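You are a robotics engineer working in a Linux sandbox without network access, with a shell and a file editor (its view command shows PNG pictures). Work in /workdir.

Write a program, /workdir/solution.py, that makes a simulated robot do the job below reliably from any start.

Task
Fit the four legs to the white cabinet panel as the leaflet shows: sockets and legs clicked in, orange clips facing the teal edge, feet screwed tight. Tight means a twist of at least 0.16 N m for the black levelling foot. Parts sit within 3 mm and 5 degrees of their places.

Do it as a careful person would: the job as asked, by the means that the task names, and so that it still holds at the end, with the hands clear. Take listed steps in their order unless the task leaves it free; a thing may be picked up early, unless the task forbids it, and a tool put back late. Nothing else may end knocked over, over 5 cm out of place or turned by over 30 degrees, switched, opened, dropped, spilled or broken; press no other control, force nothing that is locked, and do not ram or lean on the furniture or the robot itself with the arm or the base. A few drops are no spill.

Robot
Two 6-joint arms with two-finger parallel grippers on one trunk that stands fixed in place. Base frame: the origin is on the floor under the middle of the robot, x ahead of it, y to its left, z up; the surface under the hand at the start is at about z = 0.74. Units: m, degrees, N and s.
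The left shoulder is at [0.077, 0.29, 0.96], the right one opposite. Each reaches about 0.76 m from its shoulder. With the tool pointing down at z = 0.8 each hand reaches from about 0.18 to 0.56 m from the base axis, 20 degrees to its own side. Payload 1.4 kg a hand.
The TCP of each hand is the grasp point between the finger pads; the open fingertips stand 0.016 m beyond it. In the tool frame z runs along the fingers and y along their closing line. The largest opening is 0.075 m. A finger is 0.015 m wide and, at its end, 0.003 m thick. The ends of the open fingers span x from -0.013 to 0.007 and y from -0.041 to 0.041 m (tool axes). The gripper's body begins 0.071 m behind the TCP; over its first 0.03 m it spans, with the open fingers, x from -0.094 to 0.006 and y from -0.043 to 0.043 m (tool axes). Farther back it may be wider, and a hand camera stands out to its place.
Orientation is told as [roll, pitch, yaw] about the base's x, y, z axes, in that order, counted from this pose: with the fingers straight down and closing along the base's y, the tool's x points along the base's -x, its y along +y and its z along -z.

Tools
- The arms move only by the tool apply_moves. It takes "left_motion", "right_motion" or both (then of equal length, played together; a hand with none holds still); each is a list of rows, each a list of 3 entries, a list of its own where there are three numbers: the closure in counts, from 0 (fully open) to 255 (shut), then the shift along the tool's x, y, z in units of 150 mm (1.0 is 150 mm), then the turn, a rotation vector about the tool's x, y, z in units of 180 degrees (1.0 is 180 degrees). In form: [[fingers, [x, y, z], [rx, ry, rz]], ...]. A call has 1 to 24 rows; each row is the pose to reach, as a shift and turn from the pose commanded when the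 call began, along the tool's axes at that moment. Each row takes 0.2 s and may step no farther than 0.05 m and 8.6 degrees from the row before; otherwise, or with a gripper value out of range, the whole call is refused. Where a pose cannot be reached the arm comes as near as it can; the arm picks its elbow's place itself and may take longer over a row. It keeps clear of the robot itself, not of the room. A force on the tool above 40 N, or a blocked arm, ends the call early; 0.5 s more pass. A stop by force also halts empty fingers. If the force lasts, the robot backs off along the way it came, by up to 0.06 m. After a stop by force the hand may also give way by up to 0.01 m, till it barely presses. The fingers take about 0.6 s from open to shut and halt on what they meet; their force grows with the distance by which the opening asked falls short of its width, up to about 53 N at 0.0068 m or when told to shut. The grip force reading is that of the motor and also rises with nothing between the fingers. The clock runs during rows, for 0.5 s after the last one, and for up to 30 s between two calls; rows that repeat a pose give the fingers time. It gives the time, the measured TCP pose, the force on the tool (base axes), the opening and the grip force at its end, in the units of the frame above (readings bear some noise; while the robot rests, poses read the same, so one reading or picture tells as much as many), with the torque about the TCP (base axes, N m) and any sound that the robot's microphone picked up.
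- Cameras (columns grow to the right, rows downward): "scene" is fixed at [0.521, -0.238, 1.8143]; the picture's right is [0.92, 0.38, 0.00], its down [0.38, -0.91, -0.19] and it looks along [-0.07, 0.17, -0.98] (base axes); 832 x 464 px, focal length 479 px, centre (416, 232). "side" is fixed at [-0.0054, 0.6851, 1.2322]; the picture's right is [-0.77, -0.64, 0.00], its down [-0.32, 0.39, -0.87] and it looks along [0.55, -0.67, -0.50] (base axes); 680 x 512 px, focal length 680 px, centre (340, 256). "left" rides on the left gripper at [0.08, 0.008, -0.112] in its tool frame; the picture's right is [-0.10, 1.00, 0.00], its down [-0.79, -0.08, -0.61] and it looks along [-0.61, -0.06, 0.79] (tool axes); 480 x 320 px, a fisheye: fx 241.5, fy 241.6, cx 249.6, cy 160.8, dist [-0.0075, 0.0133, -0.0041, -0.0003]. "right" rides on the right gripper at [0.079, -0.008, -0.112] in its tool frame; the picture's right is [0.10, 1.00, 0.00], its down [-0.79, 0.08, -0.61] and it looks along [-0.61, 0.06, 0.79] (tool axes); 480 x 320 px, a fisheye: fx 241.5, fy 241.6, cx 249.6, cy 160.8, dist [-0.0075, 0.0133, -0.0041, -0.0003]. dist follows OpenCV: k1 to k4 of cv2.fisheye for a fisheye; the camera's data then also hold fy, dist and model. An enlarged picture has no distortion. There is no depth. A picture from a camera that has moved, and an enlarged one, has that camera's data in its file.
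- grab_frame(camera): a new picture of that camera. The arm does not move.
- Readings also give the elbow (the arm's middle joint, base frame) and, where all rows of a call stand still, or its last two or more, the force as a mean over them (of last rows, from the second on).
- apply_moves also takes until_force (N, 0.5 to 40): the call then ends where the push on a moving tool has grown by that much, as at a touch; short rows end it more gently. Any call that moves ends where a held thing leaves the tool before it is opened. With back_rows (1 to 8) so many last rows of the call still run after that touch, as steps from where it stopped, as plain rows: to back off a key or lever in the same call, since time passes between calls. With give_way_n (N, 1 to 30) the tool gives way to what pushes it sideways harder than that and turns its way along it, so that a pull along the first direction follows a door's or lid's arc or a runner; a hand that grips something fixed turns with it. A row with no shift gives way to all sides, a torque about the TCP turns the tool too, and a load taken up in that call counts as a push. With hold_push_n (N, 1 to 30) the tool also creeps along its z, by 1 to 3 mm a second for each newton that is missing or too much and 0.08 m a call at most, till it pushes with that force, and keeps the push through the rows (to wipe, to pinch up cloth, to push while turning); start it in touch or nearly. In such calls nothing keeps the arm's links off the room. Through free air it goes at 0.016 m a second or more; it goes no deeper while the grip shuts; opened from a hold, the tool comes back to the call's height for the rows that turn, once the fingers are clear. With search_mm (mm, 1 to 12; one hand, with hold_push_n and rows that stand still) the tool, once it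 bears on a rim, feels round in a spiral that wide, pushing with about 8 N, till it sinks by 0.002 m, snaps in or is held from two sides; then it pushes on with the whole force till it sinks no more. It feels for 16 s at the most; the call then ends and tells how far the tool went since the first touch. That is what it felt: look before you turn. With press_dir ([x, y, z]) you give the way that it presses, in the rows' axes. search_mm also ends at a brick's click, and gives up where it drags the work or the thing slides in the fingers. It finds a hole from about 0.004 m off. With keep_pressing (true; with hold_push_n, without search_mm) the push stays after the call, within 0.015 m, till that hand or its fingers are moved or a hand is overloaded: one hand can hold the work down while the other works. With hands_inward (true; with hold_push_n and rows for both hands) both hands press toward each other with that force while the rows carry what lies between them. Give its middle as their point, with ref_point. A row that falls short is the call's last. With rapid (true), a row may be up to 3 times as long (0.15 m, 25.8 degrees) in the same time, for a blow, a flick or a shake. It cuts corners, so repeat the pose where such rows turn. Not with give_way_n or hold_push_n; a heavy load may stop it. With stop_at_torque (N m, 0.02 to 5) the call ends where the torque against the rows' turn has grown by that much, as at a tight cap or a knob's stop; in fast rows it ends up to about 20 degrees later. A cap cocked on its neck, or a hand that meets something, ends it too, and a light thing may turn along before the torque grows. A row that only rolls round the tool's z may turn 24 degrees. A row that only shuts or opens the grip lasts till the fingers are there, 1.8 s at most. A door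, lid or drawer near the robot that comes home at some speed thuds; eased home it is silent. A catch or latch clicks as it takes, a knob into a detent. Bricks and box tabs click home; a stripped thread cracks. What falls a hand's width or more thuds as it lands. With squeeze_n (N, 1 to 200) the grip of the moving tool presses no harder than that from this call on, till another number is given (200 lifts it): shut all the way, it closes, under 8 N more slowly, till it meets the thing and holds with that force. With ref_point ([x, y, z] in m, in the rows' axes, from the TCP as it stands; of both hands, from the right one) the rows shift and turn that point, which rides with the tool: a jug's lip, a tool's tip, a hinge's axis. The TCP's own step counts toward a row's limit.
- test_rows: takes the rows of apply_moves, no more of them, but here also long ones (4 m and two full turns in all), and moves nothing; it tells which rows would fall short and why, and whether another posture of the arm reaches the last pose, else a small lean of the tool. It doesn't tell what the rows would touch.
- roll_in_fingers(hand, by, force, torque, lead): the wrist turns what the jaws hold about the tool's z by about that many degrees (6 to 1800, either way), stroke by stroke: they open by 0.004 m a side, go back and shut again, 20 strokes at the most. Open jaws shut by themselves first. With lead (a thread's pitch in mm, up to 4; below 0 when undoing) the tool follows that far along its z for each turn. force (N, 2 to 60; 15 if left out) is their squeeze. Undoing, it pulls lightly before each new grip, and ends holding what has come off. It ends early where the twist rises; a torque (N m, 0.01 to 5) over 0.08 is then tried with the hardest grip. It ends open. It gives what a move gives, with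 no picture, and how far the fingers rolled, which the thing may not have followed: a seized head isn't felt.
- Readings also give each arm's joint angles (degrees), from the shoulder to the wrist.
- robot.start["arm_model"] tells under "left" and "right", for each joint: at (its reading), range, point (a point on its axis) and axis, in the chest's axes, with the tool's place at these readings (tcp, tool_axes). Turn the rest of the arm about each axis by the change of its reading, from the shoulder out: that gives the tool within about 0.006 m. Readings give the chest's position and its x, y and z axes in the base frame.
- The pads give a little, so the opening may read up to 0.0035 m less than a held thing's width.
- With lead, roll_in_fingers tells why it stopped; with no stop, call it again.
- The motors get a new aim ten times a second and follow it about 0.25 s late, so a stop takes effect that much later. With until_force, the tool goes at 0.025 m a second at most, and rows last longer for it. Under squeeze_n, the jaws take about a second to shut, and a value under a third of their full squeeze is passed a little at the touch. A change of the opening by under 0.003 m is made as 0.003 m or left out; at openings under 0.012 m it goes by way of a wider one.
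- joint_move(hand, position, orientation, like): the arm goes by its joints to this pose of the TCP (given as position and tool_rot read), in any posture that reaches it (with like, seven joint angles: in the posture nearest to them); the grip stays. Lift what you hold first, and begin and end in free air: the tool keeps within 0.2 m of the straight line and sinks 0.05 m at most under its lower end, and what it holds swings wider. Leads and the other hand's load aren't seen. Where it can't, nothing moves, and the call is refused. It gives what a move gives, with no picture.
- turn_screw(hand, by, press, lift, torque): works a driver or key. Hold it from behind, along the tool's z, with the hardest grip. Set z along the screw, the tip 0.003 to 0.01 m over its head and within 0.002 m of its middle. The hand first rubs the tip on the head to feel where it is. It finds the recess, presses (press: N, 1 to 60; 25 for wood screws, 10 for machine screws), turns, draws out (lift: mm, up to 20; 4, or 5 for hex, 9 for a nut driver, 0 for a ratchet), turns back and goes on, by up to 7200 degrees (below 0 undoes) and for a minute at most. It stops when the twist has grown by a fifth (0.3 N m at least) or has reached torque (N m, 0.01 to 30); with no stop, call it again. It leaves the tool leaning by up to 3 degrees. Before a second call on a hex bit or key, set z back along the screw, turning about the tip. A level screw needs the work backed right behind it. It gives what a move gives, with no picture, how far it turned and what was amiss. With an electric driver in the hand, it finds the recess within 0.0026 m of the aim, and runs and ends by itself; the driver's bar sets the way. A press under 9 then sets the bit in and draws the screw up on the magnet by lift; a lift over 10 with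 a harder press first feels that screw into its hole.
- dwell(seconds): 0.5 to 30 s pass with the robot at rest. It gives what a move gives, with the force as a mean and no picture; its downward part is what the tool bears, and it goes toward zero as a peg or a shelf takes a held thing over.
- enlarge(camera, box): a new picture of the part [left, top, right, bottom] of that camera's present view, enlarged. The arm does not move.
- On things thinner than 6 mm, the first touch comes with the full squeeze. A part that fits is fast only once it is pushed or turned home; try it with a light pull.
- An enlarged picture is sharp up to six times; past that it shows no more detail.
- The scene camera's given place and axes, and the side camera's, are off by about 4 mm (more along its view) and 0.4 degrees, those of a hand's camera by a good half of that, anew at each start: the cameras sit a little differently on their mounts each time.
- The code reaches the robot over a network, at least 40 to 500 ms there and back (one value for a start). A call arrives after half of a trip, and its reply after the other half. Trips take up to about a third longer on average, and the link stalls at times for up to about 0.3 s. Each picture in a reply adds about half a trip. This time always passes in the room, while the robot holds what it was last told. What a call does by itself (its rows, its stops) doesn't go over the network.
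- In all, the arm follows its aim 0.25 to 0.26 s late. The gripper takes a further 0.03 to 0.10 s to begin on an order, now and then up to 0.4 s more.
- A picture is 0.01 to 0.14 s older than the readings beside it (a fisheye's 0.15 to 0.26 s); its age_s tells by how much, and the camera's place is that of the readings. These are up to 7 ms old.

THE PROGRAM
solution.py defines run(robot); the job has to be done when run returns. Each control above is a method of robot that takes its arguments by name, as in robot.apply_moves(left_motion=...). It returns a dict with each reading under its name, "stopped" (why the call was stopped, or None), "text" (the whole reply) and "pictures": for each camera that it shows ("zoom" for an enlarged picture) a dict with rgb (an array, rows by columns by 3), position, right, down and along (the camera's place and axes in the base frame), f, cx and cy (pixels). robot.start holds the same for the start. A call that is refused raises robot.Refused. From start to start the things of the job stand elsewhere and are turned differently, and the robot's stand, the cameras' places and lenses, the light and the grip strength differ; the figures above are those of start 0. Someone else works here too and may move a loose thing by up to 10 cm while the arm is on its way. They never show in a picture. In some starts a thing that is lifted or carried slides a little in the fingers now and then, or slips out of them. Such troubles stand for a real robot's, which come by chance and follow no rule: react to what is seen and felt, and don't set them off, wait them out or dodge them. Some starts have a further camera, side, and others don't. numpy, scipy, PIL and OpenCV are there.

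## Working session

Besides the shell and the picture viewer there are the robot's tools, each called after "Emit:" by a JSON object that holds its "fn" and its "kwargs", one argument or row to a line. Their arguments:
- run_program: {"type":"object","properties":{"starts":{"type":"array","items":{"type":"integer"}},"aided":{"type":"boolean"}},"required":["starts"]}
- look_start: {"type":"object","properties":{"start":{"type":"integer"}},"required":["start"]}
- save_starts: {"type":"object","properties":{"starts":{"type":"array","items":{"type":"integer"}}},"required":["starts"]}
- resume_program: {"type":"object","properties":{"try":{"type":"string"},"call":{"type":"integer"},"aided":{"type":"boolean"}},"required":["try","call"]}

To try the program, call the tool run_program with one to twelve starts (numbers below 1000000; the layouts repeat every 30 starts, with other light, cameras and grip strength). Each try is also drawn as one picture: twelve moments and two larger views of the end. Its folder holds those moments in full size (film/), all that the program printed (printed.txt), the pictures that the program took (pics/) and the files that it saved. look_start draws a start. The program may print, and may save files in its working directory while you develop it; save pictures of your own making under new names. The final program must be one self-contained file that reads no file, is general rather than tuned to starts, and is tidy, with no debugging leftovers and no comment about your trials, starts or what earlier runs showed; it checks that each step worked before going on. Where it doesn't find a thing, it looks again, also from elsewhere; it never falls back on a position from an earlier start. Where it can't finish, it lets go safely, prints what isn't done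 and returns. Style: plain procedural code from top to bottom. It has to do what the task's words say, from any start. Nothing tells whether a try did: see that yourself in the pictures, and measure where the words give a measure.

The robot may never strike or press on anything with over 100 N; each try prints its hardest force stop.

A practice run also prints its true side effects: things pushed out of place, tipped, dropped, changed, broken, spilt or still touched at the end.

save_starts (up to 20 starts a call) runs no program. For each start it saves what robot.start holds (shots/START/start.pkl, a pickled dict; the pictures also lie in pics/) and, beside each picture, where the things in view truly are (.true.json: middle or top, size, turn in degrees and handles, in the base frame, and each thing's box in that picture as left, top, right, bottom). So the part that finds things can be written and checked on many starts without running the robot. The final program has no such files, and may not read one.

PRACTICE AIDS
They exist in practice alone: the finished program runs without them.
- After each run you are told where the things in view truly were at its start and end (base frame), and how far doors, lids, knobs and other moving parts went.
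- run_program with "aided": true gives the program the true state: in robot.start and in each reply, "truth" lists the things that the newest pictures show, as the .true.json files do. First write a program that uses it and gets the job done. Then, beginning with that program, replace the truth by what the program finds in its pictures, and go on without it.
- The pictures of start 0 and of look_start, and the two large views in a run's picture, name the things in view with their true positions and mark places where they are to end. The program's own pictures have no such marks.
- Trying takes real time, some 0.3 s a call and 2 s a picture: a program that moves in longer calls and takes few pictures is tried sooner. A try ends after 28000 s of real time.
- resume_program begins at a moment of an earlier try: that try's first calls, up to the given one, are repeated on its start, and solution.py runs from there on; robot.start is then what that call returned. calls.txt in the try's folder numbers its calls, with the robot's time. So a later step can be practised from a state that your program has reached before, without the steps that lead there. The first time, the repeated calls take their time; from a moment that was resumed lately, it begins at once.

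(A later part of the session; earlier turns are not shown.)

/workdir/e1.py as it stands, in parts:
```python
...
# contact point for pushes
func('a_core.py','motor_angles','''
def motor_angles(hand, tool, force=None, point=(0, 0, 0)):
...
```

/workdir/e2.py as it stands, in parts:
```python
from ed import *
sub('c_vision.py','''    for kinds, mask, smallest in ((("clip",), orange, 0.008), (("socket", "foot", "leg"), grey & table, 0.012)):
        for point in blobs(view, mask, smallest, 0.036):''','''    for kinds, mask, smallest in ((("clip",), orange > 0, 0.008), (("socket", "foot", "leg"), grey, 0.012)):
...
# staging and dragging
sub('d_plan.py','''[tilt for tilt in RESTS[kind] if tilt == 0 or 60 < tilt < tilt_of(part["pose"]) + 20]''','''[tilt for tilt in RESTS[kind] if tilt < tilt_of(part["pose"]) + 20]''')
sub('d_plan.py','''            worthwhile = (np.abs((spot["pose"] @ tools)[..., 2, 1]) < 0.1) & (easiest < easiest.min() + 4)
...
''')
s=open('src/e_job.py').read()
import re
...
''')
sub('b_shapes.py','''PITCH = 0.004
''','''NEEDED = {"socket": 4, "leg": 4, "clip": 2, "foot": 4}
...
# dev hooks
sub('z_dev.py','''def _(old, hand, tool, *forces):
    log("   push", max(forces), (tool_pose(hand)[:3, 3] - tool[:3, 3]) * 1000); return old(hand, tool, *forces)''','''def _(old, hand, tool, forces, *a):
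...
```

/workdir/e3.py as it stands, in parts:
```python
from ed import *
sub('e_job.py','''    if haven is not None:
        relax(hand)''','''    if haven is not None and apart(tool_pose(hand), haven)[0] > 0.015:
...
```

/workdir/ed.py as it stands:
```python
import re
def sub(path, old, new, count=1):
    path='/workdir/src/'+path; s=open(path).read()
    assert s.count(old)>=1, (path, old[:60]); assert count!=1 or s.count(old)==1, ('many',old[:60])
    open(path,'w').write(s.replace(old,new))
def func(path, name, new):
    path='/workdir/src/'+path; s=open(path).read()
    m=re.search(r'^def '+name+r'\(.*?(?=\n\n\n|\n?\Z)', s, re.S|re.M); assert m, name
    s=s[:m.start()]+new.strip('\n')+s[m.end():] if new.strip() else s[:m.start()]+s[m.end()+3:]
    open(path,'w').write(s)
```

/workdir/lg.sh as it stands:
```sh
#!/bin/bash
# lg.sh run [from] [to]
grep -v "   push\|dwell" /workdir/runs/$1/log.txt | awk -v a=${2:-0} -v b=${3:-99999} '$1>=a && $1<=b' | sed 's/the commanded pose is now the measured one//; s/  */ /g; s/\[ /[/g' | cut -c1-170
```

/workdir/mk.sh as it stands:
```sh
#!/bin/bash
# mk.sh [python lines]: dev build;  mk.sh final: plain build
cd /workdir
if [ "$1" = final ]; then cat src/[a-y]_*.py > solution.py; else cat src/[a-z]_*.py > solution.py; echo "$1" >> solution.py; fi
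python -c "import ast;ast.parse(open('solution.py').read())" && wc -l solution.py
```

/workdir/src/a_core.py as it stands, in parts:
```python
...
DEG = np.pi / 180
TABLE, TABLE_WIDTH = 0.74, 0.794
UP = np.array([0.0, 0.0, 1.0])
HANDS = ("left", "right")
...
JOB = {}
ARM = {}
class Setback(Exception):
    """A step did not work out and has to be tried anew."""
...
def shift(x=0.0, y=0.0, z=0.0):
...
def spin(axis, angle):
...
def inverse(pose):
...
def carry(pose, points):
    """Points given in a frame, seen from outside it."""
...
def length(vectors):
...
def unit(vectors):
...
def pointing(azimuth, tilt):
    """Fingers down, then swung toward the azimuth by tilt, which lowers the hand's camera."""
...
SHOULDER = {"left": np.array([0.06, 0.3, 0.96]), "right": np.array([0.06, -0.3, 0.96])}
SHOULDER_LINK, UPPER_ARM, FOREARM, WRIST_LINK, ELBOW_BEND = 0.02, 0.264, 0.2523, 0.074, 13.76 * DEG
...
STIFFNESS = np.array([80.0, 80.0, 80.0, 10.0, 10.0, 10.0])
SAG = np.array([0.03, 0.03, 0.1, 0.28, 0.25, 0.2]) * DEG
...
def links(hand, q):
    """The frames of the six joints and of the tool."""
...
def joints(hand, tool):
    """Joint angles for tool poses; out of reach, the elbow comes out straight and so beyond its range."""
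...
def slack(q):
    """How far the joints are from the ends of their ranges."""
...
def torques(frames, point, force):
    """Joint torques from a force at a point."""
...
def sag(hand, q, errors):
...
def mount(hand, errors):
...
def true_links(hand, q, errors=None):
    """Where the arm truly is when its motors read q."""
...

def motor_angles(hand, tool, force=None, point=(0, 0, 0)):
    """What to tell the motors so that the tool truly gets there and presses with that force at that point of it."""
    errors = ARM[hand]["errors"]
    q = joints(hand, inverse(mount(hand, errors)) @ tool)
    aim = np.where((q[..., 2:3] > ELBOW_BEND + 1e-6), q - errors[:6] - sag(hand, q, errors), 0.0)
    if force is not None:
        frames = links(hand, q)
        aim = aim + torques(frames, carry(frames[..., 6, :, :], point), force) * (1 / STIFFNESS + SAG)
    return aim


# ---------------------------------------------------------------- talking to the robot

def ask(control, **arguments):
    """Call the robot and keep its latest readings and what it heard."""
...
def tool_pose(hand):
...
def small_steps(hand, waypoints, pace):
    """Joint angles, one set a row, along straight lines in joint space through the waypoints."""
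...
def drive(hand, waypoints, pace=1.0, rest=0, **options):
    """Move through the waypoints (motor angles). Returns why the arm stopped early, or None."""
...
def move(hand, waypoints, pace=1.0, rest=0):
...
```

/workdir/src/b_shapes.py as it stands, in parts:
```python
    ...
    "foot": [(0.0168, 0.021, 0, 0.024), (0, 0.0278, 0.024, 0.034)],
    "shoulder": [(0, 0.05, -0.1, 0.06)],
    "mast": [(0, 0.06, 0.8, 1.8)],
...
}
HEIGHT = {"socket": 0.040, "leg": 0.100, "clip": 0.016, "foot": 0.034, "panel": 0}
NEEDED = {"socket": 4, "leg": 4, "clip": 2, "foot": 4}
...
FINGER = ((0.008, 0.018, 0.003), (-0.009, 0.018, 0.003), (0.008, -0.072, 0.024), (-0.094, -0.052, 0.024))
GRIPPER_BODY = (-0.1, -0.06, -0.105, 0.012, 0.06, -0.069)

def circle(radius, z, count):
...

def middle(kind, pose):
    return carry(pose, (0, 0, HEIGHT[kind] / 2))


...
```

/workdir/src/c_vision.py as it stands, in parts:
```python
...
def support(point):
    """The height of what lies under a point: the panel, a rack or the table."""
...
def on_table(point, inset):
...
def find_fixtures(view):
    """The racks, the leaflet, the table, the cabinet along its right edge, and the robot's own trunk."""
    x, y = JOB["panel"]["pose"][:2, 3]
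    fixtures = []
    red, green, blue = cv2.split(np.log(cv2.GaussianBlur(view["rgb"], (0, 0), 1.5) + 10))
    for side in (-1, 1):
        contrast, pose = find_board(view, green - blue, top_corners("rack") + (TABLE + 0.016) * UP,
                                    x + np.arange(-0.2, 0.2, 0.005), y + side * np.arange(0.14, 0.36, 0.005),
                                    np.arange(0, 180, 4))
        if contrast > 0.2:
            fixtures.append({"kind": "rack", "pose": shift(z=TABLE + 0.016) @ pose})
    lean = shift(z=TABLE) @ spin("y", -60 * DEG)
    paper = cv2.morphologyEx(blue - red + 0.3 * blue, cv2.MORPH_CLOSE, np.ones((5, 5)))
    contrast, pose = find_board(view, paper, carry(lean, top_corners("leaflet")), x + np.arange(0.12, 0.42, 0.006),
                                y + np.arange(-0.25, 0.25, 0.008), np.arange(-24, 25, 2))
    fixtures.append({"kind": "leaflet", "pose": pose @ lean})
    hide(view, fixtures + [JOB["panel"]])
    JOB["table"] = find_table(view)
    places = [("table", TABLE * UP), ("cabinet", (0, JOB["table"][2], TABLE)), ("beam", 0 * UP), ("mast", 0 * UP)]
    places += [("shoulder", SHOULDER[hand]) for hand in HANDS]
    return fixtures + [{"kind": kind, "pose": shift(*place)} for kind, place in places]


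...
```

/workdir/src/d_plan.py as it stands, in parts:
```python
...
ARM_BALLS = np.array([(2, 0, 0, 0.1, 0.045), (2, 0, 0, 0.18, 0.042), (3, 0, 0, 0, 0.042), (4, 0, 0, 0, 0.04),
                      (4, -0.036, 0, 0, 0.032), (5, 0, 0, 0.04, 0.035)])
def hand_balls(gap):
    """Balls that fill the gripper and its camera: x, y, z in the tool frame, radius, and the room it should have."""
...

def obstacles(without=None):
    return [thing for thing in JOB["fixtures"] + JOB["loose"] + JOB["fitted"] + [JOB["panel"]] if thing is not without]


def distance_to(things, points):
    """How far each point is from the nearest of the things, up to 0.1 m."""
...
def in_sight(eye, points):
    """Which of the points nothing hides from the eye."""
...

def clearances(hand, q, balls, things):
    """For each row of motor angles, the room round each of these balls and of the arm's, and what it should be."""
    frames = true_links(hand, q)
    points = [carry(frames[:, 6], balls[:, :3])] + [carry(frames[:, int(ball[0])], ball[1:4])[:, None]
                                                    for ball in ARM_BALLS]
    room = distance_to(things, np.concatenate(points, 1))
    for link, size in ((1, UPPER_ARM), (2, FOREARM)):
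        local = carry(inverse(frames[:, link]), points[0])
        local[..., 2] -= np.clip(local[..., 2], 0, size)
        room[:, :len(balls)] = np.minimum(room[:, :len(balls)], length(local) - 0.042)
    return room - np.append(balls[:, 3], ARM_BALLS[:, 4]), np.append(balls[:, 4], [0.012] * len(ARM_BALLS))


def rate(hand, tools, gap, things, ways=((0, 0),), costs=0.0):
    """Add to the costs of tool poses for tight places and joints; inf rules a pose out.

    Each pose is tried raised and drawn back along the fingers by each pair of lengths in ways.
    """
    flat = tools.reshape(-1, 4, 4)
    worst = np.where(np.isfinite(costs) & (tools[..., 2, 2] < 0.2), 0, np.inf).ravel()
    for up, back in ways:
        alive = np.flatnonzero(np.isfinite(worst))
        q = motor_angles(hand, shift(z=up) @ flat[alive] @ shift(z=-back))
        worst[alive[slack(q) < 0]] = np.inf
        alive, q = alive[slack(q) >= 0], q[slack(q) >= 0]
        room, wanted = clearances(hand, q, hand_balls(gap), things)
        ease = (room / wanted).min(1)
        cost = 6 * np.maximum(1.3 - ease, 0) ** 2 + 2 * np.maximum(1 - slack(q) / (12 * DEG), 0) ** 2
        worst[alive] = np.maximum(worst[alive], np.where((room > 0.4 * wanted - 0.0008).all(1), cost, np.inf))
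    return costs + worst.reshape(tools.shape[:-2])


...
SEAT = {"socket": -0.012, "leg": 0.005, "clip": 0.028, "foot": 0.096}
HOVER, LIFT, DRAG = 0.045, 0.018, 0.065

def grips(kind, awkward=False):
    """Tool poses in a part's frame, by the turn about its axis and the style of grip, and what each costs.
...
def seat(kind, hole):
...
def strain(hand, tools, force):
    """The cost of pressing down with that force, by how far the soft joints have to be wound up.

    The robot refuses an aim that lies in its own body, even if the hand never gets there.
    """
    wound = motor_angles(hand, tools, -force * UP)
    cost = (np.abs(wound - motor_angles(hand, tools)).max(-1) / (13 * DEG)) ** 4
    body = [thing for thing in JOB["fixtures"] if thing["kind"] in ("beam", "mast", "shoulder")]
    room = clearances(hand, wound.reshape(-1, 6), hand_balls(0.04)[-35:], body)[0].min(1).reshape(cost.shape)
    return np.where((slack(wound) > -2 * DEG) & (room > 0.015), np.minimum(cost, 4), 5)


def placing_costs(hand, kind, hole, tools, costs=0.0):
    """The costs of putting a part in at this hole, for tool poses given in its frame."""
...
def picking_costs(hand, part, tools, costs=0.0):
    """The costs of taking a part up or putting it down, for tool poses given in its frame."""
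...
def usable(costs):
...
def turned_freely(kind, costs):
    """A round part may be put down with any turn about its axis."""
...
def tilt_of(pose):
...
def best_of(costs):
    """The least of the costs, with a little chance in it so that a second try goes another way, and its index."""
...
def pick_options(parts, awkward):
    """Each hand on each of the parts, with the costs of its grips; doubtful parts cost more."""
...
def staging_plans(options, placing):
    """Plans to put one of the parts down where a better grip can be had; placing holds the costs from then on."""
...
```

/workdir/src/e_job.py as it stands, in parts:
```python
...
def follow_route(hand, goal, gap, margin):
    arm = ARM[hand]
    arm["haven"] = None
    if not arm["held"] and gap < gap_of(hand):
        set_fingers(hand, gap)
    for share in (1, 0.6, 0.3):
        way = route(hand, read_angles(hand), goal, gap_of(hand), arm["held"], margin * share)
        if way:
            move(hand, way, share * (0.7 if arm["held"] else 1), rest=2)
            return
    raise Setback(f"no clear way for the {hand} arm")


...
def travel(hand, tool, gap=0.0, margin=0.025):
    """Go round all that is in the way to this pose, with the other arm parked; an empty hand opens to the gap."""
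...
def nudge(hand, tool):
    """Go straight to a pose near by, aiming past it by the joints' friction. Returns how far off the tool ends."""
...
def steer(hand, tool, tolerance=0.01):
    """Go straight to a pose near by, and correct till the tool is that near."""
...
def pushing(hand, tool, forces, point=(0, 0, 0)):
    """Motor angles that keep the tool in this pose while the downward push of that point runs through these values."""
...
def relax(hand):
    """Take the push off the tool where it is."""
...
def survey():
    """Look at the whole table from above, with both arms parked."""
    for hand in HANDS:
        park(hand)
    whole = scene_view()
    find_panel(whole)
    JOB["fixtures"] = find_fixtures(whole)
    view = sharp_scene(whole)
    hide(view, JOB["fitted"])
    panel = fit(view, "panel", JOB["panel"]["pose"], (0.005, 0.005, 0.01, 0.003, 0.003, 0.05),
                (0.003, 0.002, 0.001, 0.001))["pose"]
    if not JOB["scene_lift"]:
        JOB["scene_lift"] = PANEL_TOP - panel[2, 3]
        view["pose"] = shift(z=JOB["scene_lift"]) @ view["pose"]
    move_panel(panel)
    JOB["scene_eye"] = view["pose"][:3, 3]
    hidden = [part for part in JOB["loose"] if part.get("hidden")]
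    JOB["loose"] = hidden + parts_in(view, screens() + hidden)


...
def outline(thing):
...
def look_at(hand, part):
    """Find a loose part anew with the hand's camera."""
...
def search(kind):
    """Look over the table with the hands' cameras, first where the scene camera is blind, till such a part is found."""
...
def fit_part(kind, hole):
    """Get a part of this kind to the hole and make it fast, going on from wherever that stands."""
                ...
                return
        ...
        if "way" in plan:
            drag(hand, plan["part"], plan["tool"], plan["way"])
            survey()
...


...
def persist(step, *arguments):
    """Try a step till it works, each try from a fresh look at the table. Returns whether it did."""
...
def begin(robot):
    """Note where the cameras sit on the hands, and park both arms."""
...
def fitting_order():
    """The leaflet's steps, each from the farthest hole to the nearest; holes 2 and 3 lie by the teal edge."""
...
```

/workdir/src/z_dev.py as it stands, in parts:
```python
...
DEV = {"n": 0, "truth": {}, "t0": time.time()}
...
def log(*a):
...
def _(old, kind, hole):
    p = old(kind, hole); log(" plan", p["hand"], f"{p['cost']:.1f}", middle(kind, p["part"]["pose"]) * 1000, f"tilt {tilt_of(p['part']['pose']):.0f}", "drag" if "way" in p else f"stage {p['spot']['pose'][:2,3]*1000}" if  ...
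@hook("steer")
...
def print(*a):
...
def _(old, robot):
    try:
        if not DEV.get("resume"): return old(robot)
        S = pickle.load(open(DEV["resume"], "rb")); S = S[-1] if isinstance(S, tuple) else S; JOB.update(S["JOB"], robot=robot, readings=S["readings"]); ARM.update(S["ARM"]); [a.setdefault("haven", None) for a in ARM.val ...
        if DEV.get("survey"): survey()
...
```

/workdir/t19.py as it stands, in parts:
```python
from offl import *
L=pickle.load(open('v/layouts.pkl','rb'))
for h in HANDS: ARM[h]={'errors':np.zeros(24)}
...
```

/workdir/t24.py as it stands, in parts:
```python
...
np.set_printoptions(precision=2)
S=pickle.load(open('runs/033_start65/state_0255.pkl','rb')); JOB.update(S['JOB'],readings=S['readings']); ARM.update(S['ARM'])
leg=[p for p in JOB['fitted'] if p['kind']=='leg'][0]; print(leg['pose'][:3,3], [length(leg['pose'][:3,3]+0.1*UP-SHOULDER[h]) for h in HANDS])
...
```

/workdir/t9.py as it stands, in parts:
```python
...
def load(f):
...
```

```bash
cd /workdir && cat t19.py; cat > e4.py <<'EOF'
from ed import *
func('d_plan.py','clearances','''
def ball_places(frames, balls):
    """Where these balls of the hand and those of the arm lie, for each set of frames."""
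    arm = [carry(frames[:, int(ball[0])], ball[1:4])[:, None] for ball in ARM_BALLS]
    return np.concatenate([carry(frames[:, 6], balls[:, :3])] + arm, 1)


def clearances(hand, q, balls, things):
    """For each row of motor angles, the room round each of these balls and of the arm's, and what it should be.

    The robot guards its own body by the motors' angles, wherever the hand truly is, so both count there.
    """
    frames = true_links(hand, q)
    points = ball_places(frames, balls)
    room = np.minimum(distance_to(things, points), distance_to(BODY, ball_places(links(hand, q), balls)) - 0.005)
    for link, size in ((1, UPPER_ARM), (2, FOREARM)):
        local = carry(inverse(frames[:, link]), points[:, :len(balls)])
        local[..., 2] -= np.clip(local[..., 2], 0, size)
        room[:, :len(balls)] = np.minimum(room[:, :len(balls)], length(local) - 0.042)
    return room - np.append(balls[:, 3], ARM_BALLS[:, 4]), np.append(balls[:, 4], [0.012] * len(ARM_BALLS))
''')
sub('b_shapes.py','''(0, 0.05, -0.1, 0.06)''','''(0, 0.06, -0.1, 0.065)''')
sub('b_shapes.py','''HEIGHT = {''','''BODY = [{"kind": "beam", "pose": np.eye(4)}, {"kind": "mast", "pose": np.eye(4)}] + [
    {"kind": "shoulder", "pose": shift(*SHOULDER[hand])} for hand in HANDS]
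HEIGHT = {''')
sub('c_vision.py','''    places = [("table", TABLE * UP), ("cabinet", (0, JOB["table"][2], TABLE)), ("beam", 0 * UP), ("mast", 0 * UP)]
    places += [("shoulder", SHOULDER[hand]) for hand in HANDS]
    return fixtures + [{"kind": kind, "pose": shift(*place)} for kind, place in places]
''','''    return fixtures + BODY + [{"kind": "table", "pose": shift(z=TABLE)},
                              {"kind": "cabinet", "pose": shift(0, JOB["table"][2], TABLE)}]
''')
sub('d_plan.py','''    body = [thing for thing in JOB["fixtures"] if thing["kind"] in ("beam", "mast", "shoulder")]
    room = clearances(hand, wound.reshape(-1, 6), hand_balls(0.04)[-35:], body)[0].min(1).reshape(cost.shape)
    return np.where((slack(wound) > -2 * DEG) & (room > 0.015), np.minimum(cost, 4), 5)''','''    room = clearances(hand, wound.reshape(-1, 6), hand_balls(0.04)[-35:], [])[0].min(1).reshape(cost.shape)
    return np.where((slack(wound) > -2 * DEG) & (room > 0.008), np.minimum(cost, 4), 5)''')
EOF
python e4.py; cat > t26.py <<'EOF'
from offl import *
np.set_printoptions(precision=3)
L=pickle.load(open('v/layouts.pkl','rb')); S=pickle.load(open('runs/033_start65/state_0255.pkl','rb')); ARM.update(S['ARM'])
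for h in HANDS: ARM[h]['errors']=ARM[h]['errors']*0
def cost(p):
    for aw in (False,True):
        c=min(picking_costs(h,p,*grips(p['kind'],aw)).min() for h in HANDS)
        if np.isfinite(c): return c+10*aw
    return c
for k in range(int(sys.argv[1]),int(sys.argv[2])):
    JOB.update(L[k],chance=np.random.default_rng(0),setbacks=0,misses=[],fitted=[]); allp=list(JOB['loose']); msg=''
    for p in allp:
        JOB['loose']=allp; JOB['fitted']=[]; now=cost(p)
        order=['socket','leg','clip','foot']; i=order.index(p['kind'])
        JOB['fitted']=[{'kind':kd,'pose':seat(kd,h),'hole':h} for kd in order[:i+1] for h in range(4) if kd!='clip' or h>1]
        JOB['loose']=[o for o in allp if order.index(o['kind'])>i or o is p]
        later=cost(p)
        if later>2.5 or now>2.5: msg+=f"  {p['kind']}{middle(p['kind'],p['pose'])[:2]} {now:.1f}/{later:.1f}"
    print(k,msg,flush=True)
EOF
python t26.py 0 15 > o1.txt 2>&1 & cd /workdir; python t26.py 15 30 > o2.txt 2>&1; wait; cat o1.txt o2.txt
```

```text
from offl import *
L=pickle.load(open('v/layouts.pkl','rb'))
for h in HANDS: ARM[h]={'errors':np.zeros(24)}
for s,k,xy in [(0,'clip',(.747,.214)),(1,'clip',(.746,-.185)),(8,'clip',(.764,-.406)),(14,'clip',(.767,.36)),(17,'clip',(.634,-.355)),(8,'leg',(.727,0)),(25,'leg',(.294,-.361)),(26,'leg',(.723,.377)),(5,'foot',(.777,-.383))]:
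    JOB.update(L[s],fitted=[],misses=[],setbacks=0,chance=np.random.default_rng(0))
    part=min([p for p in JOB['loose'] if p['kind']==k],key=lambda p:length(middle(k,p['pose'])[:2]-xy))
    order=['socket','leg','clip','foot']
    JOB['loose']=[p for p in JOB['loose'] if order.index(p['kind'])>order.index(k) or p is part]
    t0=time.time(); P=drag_plans(part)
    print(s,k,middle(k,part['pose']),len(P),round(time.time()-t0,1))
    for p in P:
        T=p['tool']; q=motor_angles(p['hand'],T)
        print('   ',p['hand'],f"{p['cost']:.1f} tilt {np.arccos(-T[2,2])/DEG:.0f}",'q',(q/DEG).round(),'tip',((carry(T,(0,0,.016))-middle(k,part['pose']))*1000).round(),'way',p['way'][:2].round(2))
0   clip[0.755 0.217] 14.1/1.9
1   leg[0.604 0.438] 11.0/11.0  clip[ 0.746 -0.185] inf/inf
2   leg[0.238 0.315] 5.1/5.1  leg[ 0.491 -0.4  ] 12.2/12.2
3 
4   leg[ 0.473 -0.297] 11.0/11.0
5   foot[ 0.777 -0.383] 17.3/16.6  leg[ 0.37 -0.41] 11.1/11.1  leg[ 0.528 -0.412] 11.0/11.0
6   leg[0.671 0.278] 11.0/11.0
7   leg[0.178 0.095] 17.8/inf  leg[ 0.195 -0.357] 13.2/13.2
8   leg[ 0.674 -0.432] 13.2/13.2  leg[ 0.71  -0.297] 13.7/13.7  leg[0.727 0.001] inf/inf  clip[ 0.764 -0.406] inf/inf
9   leg[ 0.506 -0.298] 12.3/12.3
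10   foot[ 0.186 -0.18 ] 0.0/4.7  leg[ 0.694 -0.266] 12.6/12.6
11   leg[ 0.246 -0.313] 11.1/11.1
12   leg[ 0.516 -0.398] 11.9/11.9
13   leg[ 0.712 -0.46 ] 13.3/0.0
14   leg[ 0.591 -0.298] 11.0/11.0  clip[0.767 0.36 ] inf/inf
15   leg[0.262 0.089] 11.1/11.1  leg[ 0.503 -0.328] 11.0/11.0
16 
17   leg[0.259 0.342] 12.5/12.5  leg[ 0.456 -0.35 ] 3.5/3.5  clip[ 0.634 -0.355] inf/inf
18   leg[ 0.309 -0.265] 11.0/11.0  leg[0.655 0.287] 11.9/13.2  clip[0.745 0.302] 4.8/1.4
19   leg[0.184 0.263] inf/11.1
20 
21   leg[ 0.203 -0.38 ] 19.8/19.8
22   leg[0.3   0.225] 3.6/3.6  leg[ 0.528 -0.371] 11.0/11.0
23 
24   leg[ 0.402 -0.243] 4.2/4.2  clip[ 0.597 -0.273] 5.6/3.8
25   leg[ 0.294 -0.361] 19.6/19.6
26   leg[ 0.41  -0.157] 0.0/4.0  leg[ 0.652 -0.193] 11.0/11.0  leg[0.723 0.377] 20.0/20.0
27   leg[ 0.414 -0.373] 11.0/11.0
28   foot[ 0.736 -0.22 ] 4.5/0.5  leg[ 0.353 -0.255] 12.2/11.1  clip[0.712 0.377] 3.5/0.4
29   foot[ 0.321 -0.366] 4.8/0.3  leg[ 0.277 -0.252] 11.0/11.0  leg[ 0.703 -0.277] 11.0/11.0
```

```bash
cd /workdir && cat > e5.py <<'EOF'
from ed import *
sub('z_dev.py','''        if not DEV.get("resume"): return old(robot)
''','''        if not DEV.get("resume") and "script" in DEV:
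            begin(robot); persist(calibrate_arms); survey(); return DEV["script"]()
        if not DEV.get("resume"): return old(robot)
''')
EOF
python e5.py; cat > sc1.py <<'EOF'
def top_plans(part, along=0.0):
    kind, chance, count = part["kind"], JOB["chance"], 30000
    centre, things = middle(kind, part["pose"]), obstacles(part)
    tip = centre + along * part["pose"][:3, 2]; tip[2] = outline(part)[:, 2].max()
    az, tilt, roll = chance.uniform(-90, 90, count) * DEG, chance.uniform(0, 70, count) * DEG, chance.uniform(-120, 120, count) * DEG
    tools = shift(*tip) @ pointing(az, tilt) @ spin("z", roll)
    corners = np.array([(x, y, 0.016) for x in (-0.008, 0.007) for y in (-0.003, 0.003)])
    low = corners[carry(tools, corners)[..., 2].argmin(1)]
    tools = tools @ shift(*-low.T)
    best = None
    for hand in HANDS:
        total = rate(hand, shift(z=0.004) @ tools, 0, things + [part], ((0, 0), (0.02, 0), (0.01, HOVER)), tilt ** 2)
        if np.isfinite(total).any():
            cost, i = best_of(total)
            if best is None or cost < best[0]: best = cost, hand, tools[i], low[i], tilt[i] / DEG, roll[i] / DEG
    return best
def slide(part, way, force, along=0.0):
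    kind = part["kind"]
    cost, hand, tool, tip, tilt, roll = top_plans(part, along); log("slide", kind, hand, cost, tilt, roll, tip * 1000, middle(kind, part["pose"]) * 1000)
    travel(hand, shift(z=0.01) @ tool @ shift(z=-HOVER))
    steer(hand, shift(z=0.012) @ tool, 0.002)
    nudge(hand, tool)
    drive(hand, pushing(hand, tool, (0, force), tip), 0.6, rest=2); log("  pressed", (tool_pose(hand) - tool)[:3, 3] * 1000)
    for d in (0.015, 0.03, 0.045, 0.06):
        drive(hand, [motor_angles(hand, shift(*(d - s) * way) @ tool, force * (0.3 * way - UP), tip) for s in (0.01, 0.005, 0)], 0.6, rest=1); log("  at", d, (tool_pose(hand) - tool)[:3, 3] * 1000)
    relax(hand); steer(hand, shift(z=0.02) @ tool_pose(hand))
    ARM[hand]["haven"] = None
    before = middle(kind, part["pose"]); survey()
    new = min([p for p in JOB["loose"] if p["kind"] == kind], key=lambda p: length(middle(kind, p["pose"]) - before))
    log("  moved", (middle(kind, new["pose"]) - before) * 1000, "tilt", tilt_of(new["pose"]), "axis", new["pose"][:3, 2] * 100)
    return new
def far(kind):
    return max([p for p in JOB["loose"] if p["kind"] == kind], key=lambda p: min(length(middle(kind, p["pose"]) - SHOULDER[h]) for h in HANDS))
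def script():
    if JOB["panel"]["pose"][0, 3] > 0.562:
        f = slide(far("foot"), np.array([-1.0, 0, 0]), 4)
        f = slide(f, np.array([-0.6, 0.8, 0]), 8)
        l = slide(far("leg"), np.array([-1.0, 0, 0]), 5)
    else:
        l = min([p for p in JOB["loose"] if p["kind"] == "leg"], key=lambda p: length(middle("leg", p["pose"])[:2] - (0.727, 0)))
        l = slide(l, np.array([0, 1.0, 0]), 4)
        l = slide(l, np.array([0, 1.0, 0]), 4)
        l = slide(l, np.array([-1.0, 0, 0]), 6)
DEV.update(script=script)
EOF
./mk.sh "$(cat sc1.py)"
```

```text
2108 solution.py
```

Emit:
{"fn": "run_program", "kwargs": {
  "starts": [95,68],
  "aided": true
}}

```text
start 95: the program ran to its end; ended at 219 s after 136 calls; force stops 0; side effects: none; picture: runs/036_start95/film.png
truly, at the start (base frame, m): white cabinet panel middle [0.571, -0.086, 0.749], turned -90.0 degrees; orange plinth clip middle [0.716, 0.229, 0.748], turned 100.0 degrees; orange plinth clip middle [0.665, -0.404, 0.748], turned -138.0 degrees; black leg socket middle [0.49, 0.139, 0.764], turned -86.0 degrees; grey cabinet leg middle [0.499, 0.253, 0.756], turned -155.0 degrees; black levelling foot middle [0.355, 0.18, 0.757], turned -131.0 degrees; black leg socket middle [0.358, -0.25, 0.76], turned -147.0 degrees; grey cabinet leg middle [0.37, -0.41, 0.756], turned 133.0 degrees; black levelling foot middle [0.777, -0.383, 0.757], turned 128.0 degrees; black leg socket middle [0.58, 0.145, 0.764], turned -86.0 degrees; grey cabinet leg middle [0.624, 0.254, 0.756], turned -11.0 degrees; black levelling foot middle [0.442, 0.225, 0.757], turned -90.0 degrees; black leg socket middle [0.451, -0.297, 0.76], turned 95.0 degrees; grey cabinet leg middle [0.528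, -0.412, 0.756], turned -122.0 degrees; black levelling foot middle [0.393, -0.078, 0.757], turned 76.0 degrees; socket rack middle [0.585, -0.297, 0.748], turned -90.0 degrees
truly, at the end (base frame, m): white cabinet panel middle [0.571, -0.086, 0.749], turned -90.0 degrees; orange plinth clip middle [0.716, 0.229, 0.748], turned 100.0 degrees; orange plinth clip middle [0.665, -0.404, 0.748], turned -138.0 degrees; black leg socket middle [0.49, 0.139, 0.764], turned -86.0 degrees; grey cabinet leg middle [0.487, 0.248, 0.756], turned -155.0 degrees; black levelling foot middle [0.355, 0.18, 0.757], turned -131.0 degrees; black leg socket middle [0.358, -0.25, 0.76], turned -147.0 degrees; grey cabinet leg middle [0.37, -0.41, 0.756], turned 133.0 degrees; black levelling foot middle [0.686, -0.333, 0.757], turned 139.0 degrees; black leg socket middle [0.58, 0.145, 0.764], turned -86.0 degrees; grey cabinet leg middle [0.6, 0.258, 0.756], turned 168.0 degrees; black levelling foot middle [0.442, 0.225, 0.757], turned -90.0 degrees; black leg socket middle [0.451, -0.297, 0.76], turned 95.0 degrees; grey cabinet leg middle [0.528, -0.412, 0.756], turned -122.0 degrees; black levelling foot middle [0.393, -0.078, 0.757], turned 76.0 degrees; shelf pin box middle [0.424, -0.718, 0.903], turned -86.0 degrees

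start 68: the program crashed; ended at 165 s after 71 calls; force stops 0; side effects: none; picture: runs/036_start68/film.png
truly, at the start (base frame, m): white cabinet panel middle [0.552, -0.08, 0.749], turned -90.0 degrees; orange plinth clip middle [0.654, 0.226, 0.748], turned 29.0 degrees; orange plinth clip middle [0.756, -0.409, 0.748], turned -68.0 degrees; black leg socket middle [0.487, 0.122, 0.764], turned -90.0 degrees; grey cabinet leg middle [0.438, 0.262, 0.756], turned 157.0 degrees; black levelling foot middle [0.337, 0.081, 0.757], turned -116.0 degrees; black leg socket middle [0.488, -0.389, 0.76], turned -88.0 degrees; grey cabinet leg middle [0.674, -0.432, 0.756], turned 177.0 degrees; black levelling foot middle [0.361, -0.395, 0.757], turned 1.0 degrees; black leg socket middle [0.524, 0.266, 0.76], turned -92.0 degrees; grey cabinet leg middle [0.727, 0.001, 0.756], turned 7.0 degrees; black levelling foot middle [0.373, 0.217, 0.757], turned 65.0 degrees; black leg socket middle [0.436, -0.28, 0.76], turned -82.0 degrees; grey cabinet leg middle [0.71, -0.297, 0.756], turned -1.0 degrees; black levelling foot middle [0.371, -0.166, 0.757], turned 115.0 degrees; bar handle middle [0.501, -0.567, 0.894], turned -91.0 degrees
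truly, at the end (base frame, m): white cabinet panel middle [0.552, -0.08, 0.749], turned -90.0 degrees; orange plinth clip middle [0.654, 0.226, 0.748], turned 29.0 degrees; orange plinth clip middle [0.756, -0.409, 0.748], turned -68.0 degrees; black leg socket middle [0.487, 0.122, 0.764], turned -90.0 degrees; grey cabinet leg middle [0.438, 0.262, 0.756], turned 157.0 degrees; black levelling foot middle [0.337, 0.081, 0.757], turned -116.0 degrees; black leg socket middle [0.488, -0.389, 0.76], turned -88.0 degrees; grey cabinet leg middle [0.674, -0.432, 0.756], turned 177.0 degrees; black levelling foot middle [0.361, -0.395, 0.757], turned 1.0 degrees; black leg socket middle [0.524, 0.266, 0.76], turned -92.0 degrees; grey cabinet leg middle [0.725, 0.009, 0.756], turned 2.0 degrees; black levelling foot middle [0.373, 0.217, 0.757], turned 65.0 degrees; black leg socket middle [0.436, -0.28, 0.76], turned -82.0 degrees; grey cabinet leg middle [0.71, -0.297, 0.756], turned -1.0 degrees; black levelling foot middle [0.371, -0.166, 0.757], turned 115.0 degrees
Traceback (most recent call last):
  File "solution.py", line 1911, in <lambda>
    globals()[name] = lambda *a, **k: f(old, *a, **k)
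                                      ~^^^^^^^^^^^^^^
  File "solution.py", line 2054, in _
    begin(robot); persist(calibrate_arms); survey(); return DEV["script"]()
                                                            ~~~~~~~~~~~~~^^
  File "solution.py", line 2105, in script
    l = slide(l, np.array([0, 1.0, 0]), 4)
  File "solution.py", line 2090, in slide
    relax(hand); steer(hand, shift(z=0.02) @ tool_pose(hand))
                 ~~~~~^^^^^^^^^^^^^^^^^^^^^^^^^^^^^^^^^^^^^^^
  File "solution.py", line 1911, in <lambda>
    globals()[name] = lambda *a, **k: f(old, *a, **k)
                                      ~^^^^^^^^^^^^^^
  File "solution.py", line 1995, in _
    n = DEV["n"]; old(hand, tool, *a)
                  ~~~^^^^^^^^^^^^^^^^
  File "solution.py", line 1205, in steer
    miss = length(nudge(hand, tool))
                  ~~~~~^^^^^^^^^^^^
  File "solution.py", line 1196, in nudge
    raise Setback(f"the {hand} arm does not reach there")
<run_path>.Setback: the right arm does not reach there
```

```bash
cd /workdir && ./lg.sh 036_start95; ./lg.sh 036_start68
```

```text
9 survey ccffffllllssss panel [578.7 -90.8] -179.9 off [4.7 -4.8 0. ]
9 STEP () t 13
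31 calibrate left [2.1 2.7 2.4 8.8 2.6 5. 2.5 3.6 2.1 2.7]
55 calibrate right [1.2 0.5 0.8 0.6 0.5 1. 0.7 0.3 0.7 0.8]
64 survey ccffffllllssss panel [578.6 -90.9] -179.9 off [4.6 -4.9 0. ]
64 slide foot right 0.787093916749786 50.61321304751202 85.50532751825463 [7. -3. 16.] [783.5 -386.9 757. ]
70 pressed [-3.6 0.3 -3.5]
71 at 0.015 [-16.4 0.8 -3.6]
72 at 0.03 [-31.1 1.5 -3.6]
73 at 0.045 [-45.8 1.7 -3. ]
74 at 0.06 [-60.6 2.4 -3.1]
86 survey ccffffllllssss panel [578.6 -90.9] -179.9 off [4.6 -4.9 0. ]
86 moved [-53.5 3.1 0.1] tilt 1.9942935857680801 axis [3.5 0.1 99.9]
86 slide foot right 0.36872623167237495 34.63551603645539 102.99492869161679 [-8. -3. 16.] [730. -383.7 757.1]
93 pressed [-3.4 1.2 -5. ]
94 ! stopped in row 4 (right hand): the arm was blocked (hand on something outside); 
95 at 0.015 [-4. 8.4 2.5]
96 ! stopped in row 8 (right hand): the arm was blocked (hand on something outside); 
97 at 0.03 [-14.2 20.7 2.6]
98 ! stopped in row 8 (right hand): the arm was blocked (hand on something outside); 
99 at 0.045 [-21.2 33.5 3. ]
100 ! stopped in row 8 (right hand): the arm was blocked (hand on something outside); 
101 at 0.06 [-30.2 44.4 2.9]
113 survey ccffffllllssss panel [578.6 -90.9] -179.9 off [4.6 -4.9 0. ]
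113 moved [-38. 46.2 -0.1] tilt 1.8771532780495506 axis [1.9 2.7 99.9]
113 slide leg left 0.05907790080871512 13.069080924889333 75.59397010008175 [7. -3. 16.] [625.5 249. 755.8]
120 pressed [-1.8 -0.1 -0.2]
121 at 0.015 [-43.7 4.1 -29.8]
122 at 0.03 [-58.9 4.2 -30.1]
123 at 0.045 [-74.6 4. -30.8]
124 at 0.06 [-93. 4.6 -30.8]
136 survey ccffffllllssss panel [578.6 -90.9] -179.9 off [4.6 -4.9 0. ]
136 moved [-24.3 3.5 -0.1] tilt 92.90680004166968 axis [21.7 97.5 -5.1]
136 END t 175
7 survey ccffffllllssss panel [550.7 -82.1] 179.8 off [-4.3 -2.1 0. ]
7 STEP () t 13
29 calibrate left [0.9 0.6 1.3 0.9 1.2 0.4 0.5 1.4 0.5 1.1]
53 calibrate right [1.4 0.3 0.7 0.4 0.6 0.9 0.8 0.4 0.9 0.6]
60 survey ccffffllllssss panel [550.6 -82.1] 179.8 off [-4.4 -2.1 0. ]
60 slide leg right 0.7789427409158314 50.29924642166953 -99.76473092039213 [-8. 3. 16.] [722.9 -1.9 755.3]
65 pressed [-1.4 -1.2 -5.1]
66 at 0.015 [-4.2 16.1 -5.5]
68 at 0.03 [-410.1 -276.3 867.5]
69 at 0.045 [-409.3 -276.9 865.2]
70 at 0.06 [-409.3 -277. 865.2]
71 END t 106
```

```bash
cd /workdir && cat > e6.py <<'EOF'
from ed import *
func('a_core.py','motor_angles','''
def motor_angles(hand, tool, force=None, point=(0, 0, 0)):
    """What to tell the motors so that the tool truly gets there and presses with that force at that point of it.

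    For a pose out of reach, all angles lie far beyond their ranges.
    """
    errors = ARM[hand]["errors"]
    q = joints(hand, inverse(mount(hand, errors)) @ tool)
    aim = q - errors[:6] - sag(hand, q, errors)
    if force is not None:
        frames = links(hand, q)
        aim += torques(frames, carry(frames[..., 6, :, :], point), force) * (1 / STIFFNESS + SAG)
    return np.where(q[..., 2:3] > ELBOW_BEND + 1e-6, aim, -np.pi)
''')
sub('a_core.py','''    arm = ARM[hand]
    todo = small_steps(''','''    arm = ARM[hand]
    if slack(np.array(waypoints)).min() < -30 * DEG:
        raise Setback(f"the {hand} arm does not reach there")
    todo = small_steps(''')
sub('d_plan.py','''def obstacles(without=None):
    return [thing for thing in JOB["fixtures"] + JOB["loose"] + JOB["fitted"] + [JOB["panel"]] if thing is not without]
''','''def obstacles(part=None):
    """All things but this part, which may be one that is only thought to be elsewhere."""
    own = part and part.get("was", part)
    return [thing for thing in JOB["fixtures"] + JOB["loose"] + JOB["fitted"] + [JOB["panel"]] if thing is not own]
''')
sub('d_plan.py','''        worst[alive] = np.maximum(worst[alive], np.where((room > 0.4 * wanted - 0.0008).all(1), cost, np.inf))
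''','''        fits = (room > (0.4 - 0.04 * JOB["setbacks"]) * wanted - 0.0008).all(1)
        worst[alive] = np.maximum(worst[alive], np.where(fits, cost, np.inf))
''')
func('d_plan.py','drag_plans','''
def hardship(part):
    """The cost of the easiest grip in which a part can be taken up."""
    return min(picking_costs(hand, part, *grips(part["kind"], True)).min() for hand in HANDS)


def drag_ways(part):
    """The best directions in which to draw a part along the table, with their costs. A leg can only be rolled."""
    kind, axis = part["kind"], part["pose"][:3, 2]
    things = [thing for thing in obstacles(part) if thing["kind"] != "table"]
    ways = []
    for way in np.outer((1, -1), unit(np.cross(axis, UP))) if kind == "leg" else circle(1, 0, 12):
        halfway, moved = (dict(part, pose=shift(*step * way) @ part["pose"], was=part) for step in (DRAG / 2, DRAG))
        end = middle(kind, moved["pose"])
        room = distance_to(things, np.array([outline(halfway), outline(moved)])).min()
        reach = min(length(end - SHOULDER[hand]) for hand in HANDS)
        cost = 150 * max(0.012 - room, 0) + 50 * max(reach - 0.6, 0) + 2 * ~in_sight(JOB["scene_eye"], end[None])[0]
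        if on_table(end, 0.025) and (way[2] == 0 and abs(axis[2]) < 0.5 or kind != "leg"):
            ways.append((cost + min(hardship(moved), 8), way))
    return sorted(ways, key=lambda way: way[0])[:4]


def drag_plans(part):
    """Plans to draw a part out of an awkward place with the shut fingertips: on a foot, in a clip or behind the rest."""
    kind, chance, count = part["kind"], JOB["chance"], 15000
    centre, things, plans = middle(kind, part["pose"]), obstacles(part), []
    on_top = kind == "foot" and abs(part["pose"][2, 2]) > 0.9
    for way_cost, way in drag_ways(part):
        tips = centre + chance.uniform(-0.03, 0.03, (count, 1)) * part["pose"][:3, 2] * (kind == "leg")
        if on_top:
            tips[:, 2] += HEIGHT["foot"] / 2 + 0.004
        else:
            tips -= way * chance.uniform(*(0, 0.012) if kind == "clip" else (0.025, 0.05), (count, 1))
            tips[:, 2] = chance.uniform(support(centre)[0] + 0.003, centre[2] + 0.002, count)
        tilts = chance.uniform(0, 68, count) * DEG
        tools = shift(*tips.T) @ pointing(chance.uniform(-90, 90, count) * DEG, tilts)
        tools = tools @ spin("z", chance.uniform(-120, 120, count) * DEG)
        corners = FINGERTIP[carry(tools, FINGERTIP)[..., 2].argmin(1)]
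        tools = tools @ shift(*-corners.T)
        nearer = shift(*way * (0 if on_top or kind == "clip" else 0.005))
        for hand in HANDS:
            costs = rate(hand, tools, 0, things + [part], ((0, 0), (0.015, 0), (0.03, 0), (0.02, HOVER)),
                         tilts**2 + 150 * (tips[:, 2] - tips[:, 2].min()))
            for change, others in ((nearer, things + [part]), (shift(*DRAG * way), things)):
                costs = rate(hand, change @ tools, 0, others, ((0, 0), (0.03, 0)), costs)
            if np.isfinite(costs).any():
                cost, index = best_of(costs)
                plans.append({"cost": 10 + way_cost + cost / 2, "hand": hand, "part": part, "tool": tools[index],
                              "way": way, "fingertip": corners[index] if on_top else None})
    return plans
''')
sub('d_plan.py','HOVER, LIFT, DRAG = 0.045, 0.018, 0.065','HOVER, LIFT, DRAG = 0.045, 0.018, 0.055')
sub('b_shapes.py','''GRIPPER_BODY =''','''FINGERTIP = np.array([(x, y, 0.016) for x in (-0.008, 0.007) for y in (-0.003, 0.003)])
GRIPPER_BODY =''')
s=open('src/e_job.py').read()
import re
m=re.search(r'^def outline\(.*?\n\n\n',s,re.S|re.M); open('src/e_job.py','w').write(s.replace(m[0],''))
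sub('b_shapes.py','def middle(',m[0]+'def middle(')
func('d_plan.py','choose','''
def plans_for(parts, kind, hole):
    """Plans for getting one of these parts to the hole, or at least nearer to it."""
    plans, placing = [], {}

    def least():
        return min((plan["cost"] for plan in plans), default=np.inf)

    for awkward in (False, True):
        if least() < 7:
            break
        tools, costs = grips(kind, awkward)
        options = pick_options(parts, awkward)
        if awkward and kind == "leg":
            break
        placing[awkward] = {hand: turned_freely(kind, placing_costs(hand, kind, hole, tools, usable(costs)))
                            for hand in HANDS}
        for hand, part, picking in options:
            way = length(part["pose"][:2, 3] - seat(kind, hole)[:2, 3])
            plans.append({"cost": best_of(picking + placing[awkward][hand] + way)[0], "hand": hand, "part": part,
                          "tools": tools, "costs": costs + placing[awkward][hand]})
    if least() > 7:
        plans += staging_plans(options, placing[False])
    if least() > 12:
        plans += [plan for part in parts for plan in drag_plans(part)]
    return [plan for plan in plans if np.isfinite(plan["cost"])]


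def choose(kind, hole):
    """The best plan for this hole. A part that is hard to get at goes first, before more stands in its way."""
    parts = [part for part in JOB["loose"] if part["kind"] == kind]
    hard = [part for part in parts if part.get("merit", 99) > 30 and hardship(part) > 4]
    plans = hard and JOB["setbacks"] < 6 and plans_for(hard, kind, hole) or plans_for(parts, kind, hole)
    if not plans:
        raise Setback(f"no {kind} can be reached")
    return min(plans, key=lambda plan: plan["cost"])
''')
func('e_job.py','drag','''
def drag(hand, part, tool, way, fingertip):
    """Draw a part along the table with the shut fingertips; where one is given, that corner bears on its top."""
    travel(hand, shift(z=0.02) @ tool @ shift(z=-HOVER))
    before = middle(part["kind"], part["pose"])
    look_at(hand, part)
    tool = shift(*(middle(part["kind"], part["pose"]) - before)[:2]) @ tool
    steer(hand, shift(z=0.03) @ tool, 0.002)
    steer(hand, tool, 0.002)
    for step in np.linspace(0, DRAG, 5):
        pulled = shift(*step * way) @ tool
        if fingertip is None:
            steer(hand, shift(*0.2 * step * way) @ pulled, 0.005)
        else:
            move(hand, [motor_angles(hand, shift(z=-0.005) @ pulled, 4 * (0.3 * way - UP), fingertip)], 0.2, rest=1)
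    part.update(pose=shift(*DRAG * way) @ part["pose"], hidden=False)
    relax(hand)
    steer(hand, shift(z=0.03) @ pulled)
''')
sub('e_job.py','plan["tool"], plan["way"])','plan["tool"], plan["way"], plan["fingertip"])')
sub('z_dev.py','''"drag" if "way" in p''','''f"drag {p['way'][:2]*10} tool tilt {np.arccos(-p['tool'][2,2])/DEG:.0f}" if "way" in p''')
EOF
python e6.py; cat > t27.py <<'EOF'
from offl import *
np.set_printoptions(precision=3)
L=pickle.load(open('v/layouts.pkl','rb'))
for h in HANDS: ARM[h]={'errors':np.zeros(24)}
order=['socket','leg','clip','foot']
for a in sys.argv[1:]:
    k,kind=a.split(':'); k=int(k)
    JOB.update(L[k],chance=np.random.default_rng(0),setbacks=0,misses=[],fitted=[]); i=order.index(kind); JOB.setdefault('scene_eye',np.array([0.521,-0.238,1.8143]))
    JOB['fitted']=[{'kind':kd,'pose':seat(kd,h),'hole':h} for kd in order[:i] for h in range(4) if kd!='clip' or h>1]
    JOB['loose']=[dict(o) for o in JOB['loose'] if order.index(o['kind'])>=i]
    print('layout',k,kind,[round(hardship(p),1) for p in JOB['loose'] if p['kind']==kind])
    for _,hole in [s for s in fitting_order() if s[0]==kind]:
        for turn in range(6):
            t0=time.time()
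            try: p=choose(kind,hole)
            except Setback as e: print('   ',e); JOB['setbacks']+=2; continue
            part=p['part']; print('  ',hole,p['hand'],f"{p['cost']:.1f}",middle(kind,part['pose'])[:2],f"drag {p['way'][:2]} tilt {np.arccos(-p['tool'][2,2])/DEG:.0f} tip {(carry(p['tool'],(0,0,.016))-middle(kind,part['pose']))}" if 'way' in p else f"stage {p['spot']['pose'][:2,3]}" if 'spot' in p else '',f'{time.time()-t0:.0f}s',flush=True)
            if 'way' in p: part['pose']=shift(*DRAG*p['way'])@part['pose']
            elif 'spot' in p: part['pose']=p['spot']['pose']
            else:
                JOB['loose']=[o for o in JOB['loose'] if o is not part]; JOB['fitted'].append({'kind':kind,'pose':seat(kind,hole),'hole':hole}); JOB['setbacks']=0; break
EOF
python t27.py 7:leg 5:foot 1:clip 14:clip 21:leg 25:leg > o1.txt 2>&1 & cd /workdir; python t27.py 8:leg 8:clip 17:clip 26:leg 19:leg 0:clip > o2.txt 2>&1; wait; cat o1.txt o2.txt
```

```text
layout 7 leg [np.float64(7.8), np.float64(3.2), np.float64(0.0), np.float64(0.0)]
   0 right 12.2 [0.178 0.095] stage [ 0.36 -0.03] 6s
   0 right 0.5 [ 0.36 -0.08]  1s
   1 right 1.2 [ 0.512 -0.211]  1s
   2 left 1.3 [0.268 0.363]  1s
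   3 right 7.8 [ 0.195 -0.357] stage [ 0.36 -0.13] 3s
   3 left 0.6 [ 0.36 -0.08]  0s
layout 5 foot [np.float64(0.0), np.float64(0.0), np.float64(0.0), np.float64(6.6)]
   0 right 7.7 [ 0.777 -0.383]  2s
   1 right 0.9 [ 0.393 -0.078]  2s
   2 left 0.5 [0.442 0.225]  1s
   3 right 0.6 [0.355 0.18 ]  1s
layout 1 clip [np.float64(0.1), np.float64(inf)]
   3 right 16.6 [ 0.746 -0.185] drag [-1.  0.] tilt 53 tip [0.007 0.001 0.006] 5s
   3 right 4.5 [ 0.691 -0.185]  1s
   2 left 4.8 [0.631 0.366] stage [0.46 0.08] 4s
   2 left 0.8 [0.46 0.08]  1s
layout 14 clip [np.float64(0.3), np.float64(inf)]
   3 left 16.4 [0.767 0.36 ] drag [-0.866  0.5  ] tilt 56 tip [ 0.01  -0.     0.007] 4s
   3 right 5.0 [ 0.685 -0.26 ] stage [0.52 0.06] 5s
   3 left 0.8 [0.52 0.06]  1s
   2 left 6.2 [0.719 0.387]  1s
layout 21 leg [np.float64(9.8), np.float64(0.0), np.float64(0.0), np.float64(0.0)]
   1 right 14.2 [ 0.203 -0.38 ] stage [ 0.47 -0.02] 4s
   1 left 0.5 [ 0.42 -0.02]  1s
   3 right 0.9 [ 0.442 -0.361]  1s
   0 left 1.0 [0.406 0.326]  1s
   2 left 1.3 [0.257 0.347]  0s
layout 25 leg [np.float64(9.6), np.float64(0.0), np.float64(0.0), np.float64(0.0)]
   1 right 14.1 [ 0.294 -0.361] stage [ 0.435 -0.055] 2s
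   1 left 0.7 [ 0.4  -0.02]  1s
   3 right 1.2 [ 0.514 -0.345]  1s
   2 left 1.4 [0.347 0.392]  0s
   0 left 4.5 [0.468 0.366] stage [0.495 0.035] 2s
   0 right 0.7 [0.46 0.  ]  1s
layout 8 leg [np.float64(0.0), np.float64(3.2), np.float64(3.7), np.float64(inf)]
   0 right 33.2 [0.727 0.001] drag [0.993 0.122] tilt 54 tip [-0.032 -0.041  0.002] 2s
   0 left 5.0 [0.438 0.262] stage [0.48 0.29] 6s
   0 left 1.2 [0.48 0.24]  2s
   1 right 8.1 [ 0.674 -0.432] stage [ 0.54 -0.05] 3s
   1 right 1.0 [ 0.54 -0.1 ]  1s
   2 right 8.1 [ 0.71  -0.297] stage [ 0.55 -0.08] 3s
   2 right 0.5 [ 0.5  -0.08]  1s
    no leg can be reached
    no leg can be reached
    no leg can be reached
    no leg can be reached
    no leg can be reached
    no leg can be reached
layout 8 clip [np.float64(0.1), np.float64(inf)]
   2 right 17.7 [ 0.764 -0.406] drag [-0.866  0.5  ] tilt 59 tip [ 0.011 -0.002  0.007] 4s
   2 right 1.3 [ 0.717 -0.378]  1s
   3 left 5.0 [0.65  0.234] stage [ 0.58 -0.06] 3s
   3 right 0.9 [ 0.58 -0.06]  0s
layout 17 clip [np.float64(0.0), np.float64(inf)]
   2 right 10.4 [ 0.634 -0.355] drag [-0.5    0.866] tilt 36 tip [ 0.006 -0.002  0.001] 6s
   2 left 0.8 [0.56  0.271]  1s
   3 right 4.4 [ 0.607 -0.307] stage [0.46 0.08] 3s
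   3 left 0.4 [0.46 0.08]  1s
layout 26 leg [np.float64(0.0), np.float64(0.0), np.float64(1.0), np.float64(10.0)]
   1 left 14.7 [0.723 0.377] stage [0.495 0.095] 5s
   1 right 0.9 [0.46 0.06]  1s
   0 left 1.0 [0.333 0.151]  1s
   3 left 2.7 [ 0.41  -0.157]  1s
   2 right 5.5 [ 0.652 -0.193] stage [0.48 0.01] 1s
   2 left 0.6 [0.48 0.06]  0s
layout 19 leg [np.float64(1.1), np.float64(1.1), np.float64(0.0), np.float64(0.6)]
   0 left 2.0 [0.559 0.215]  1s
   1 right 3.7 [ 0.21  -0.132]  1s
   2 left 2.8 [ 0.565 -0.116]  1s
   3 left 6.5 [0.184 0.263] stage [0.58 0.03] 1s
   3 right 0.8 [ 0.58 -0.02]  0s
layout 0 clip [np.float64(0.2), np.float64(1.9)]
   2 right 1.2 [ 0.664 -0.37 ]  1s
   3 left 3.1 [0.755 0.217]  0s
```

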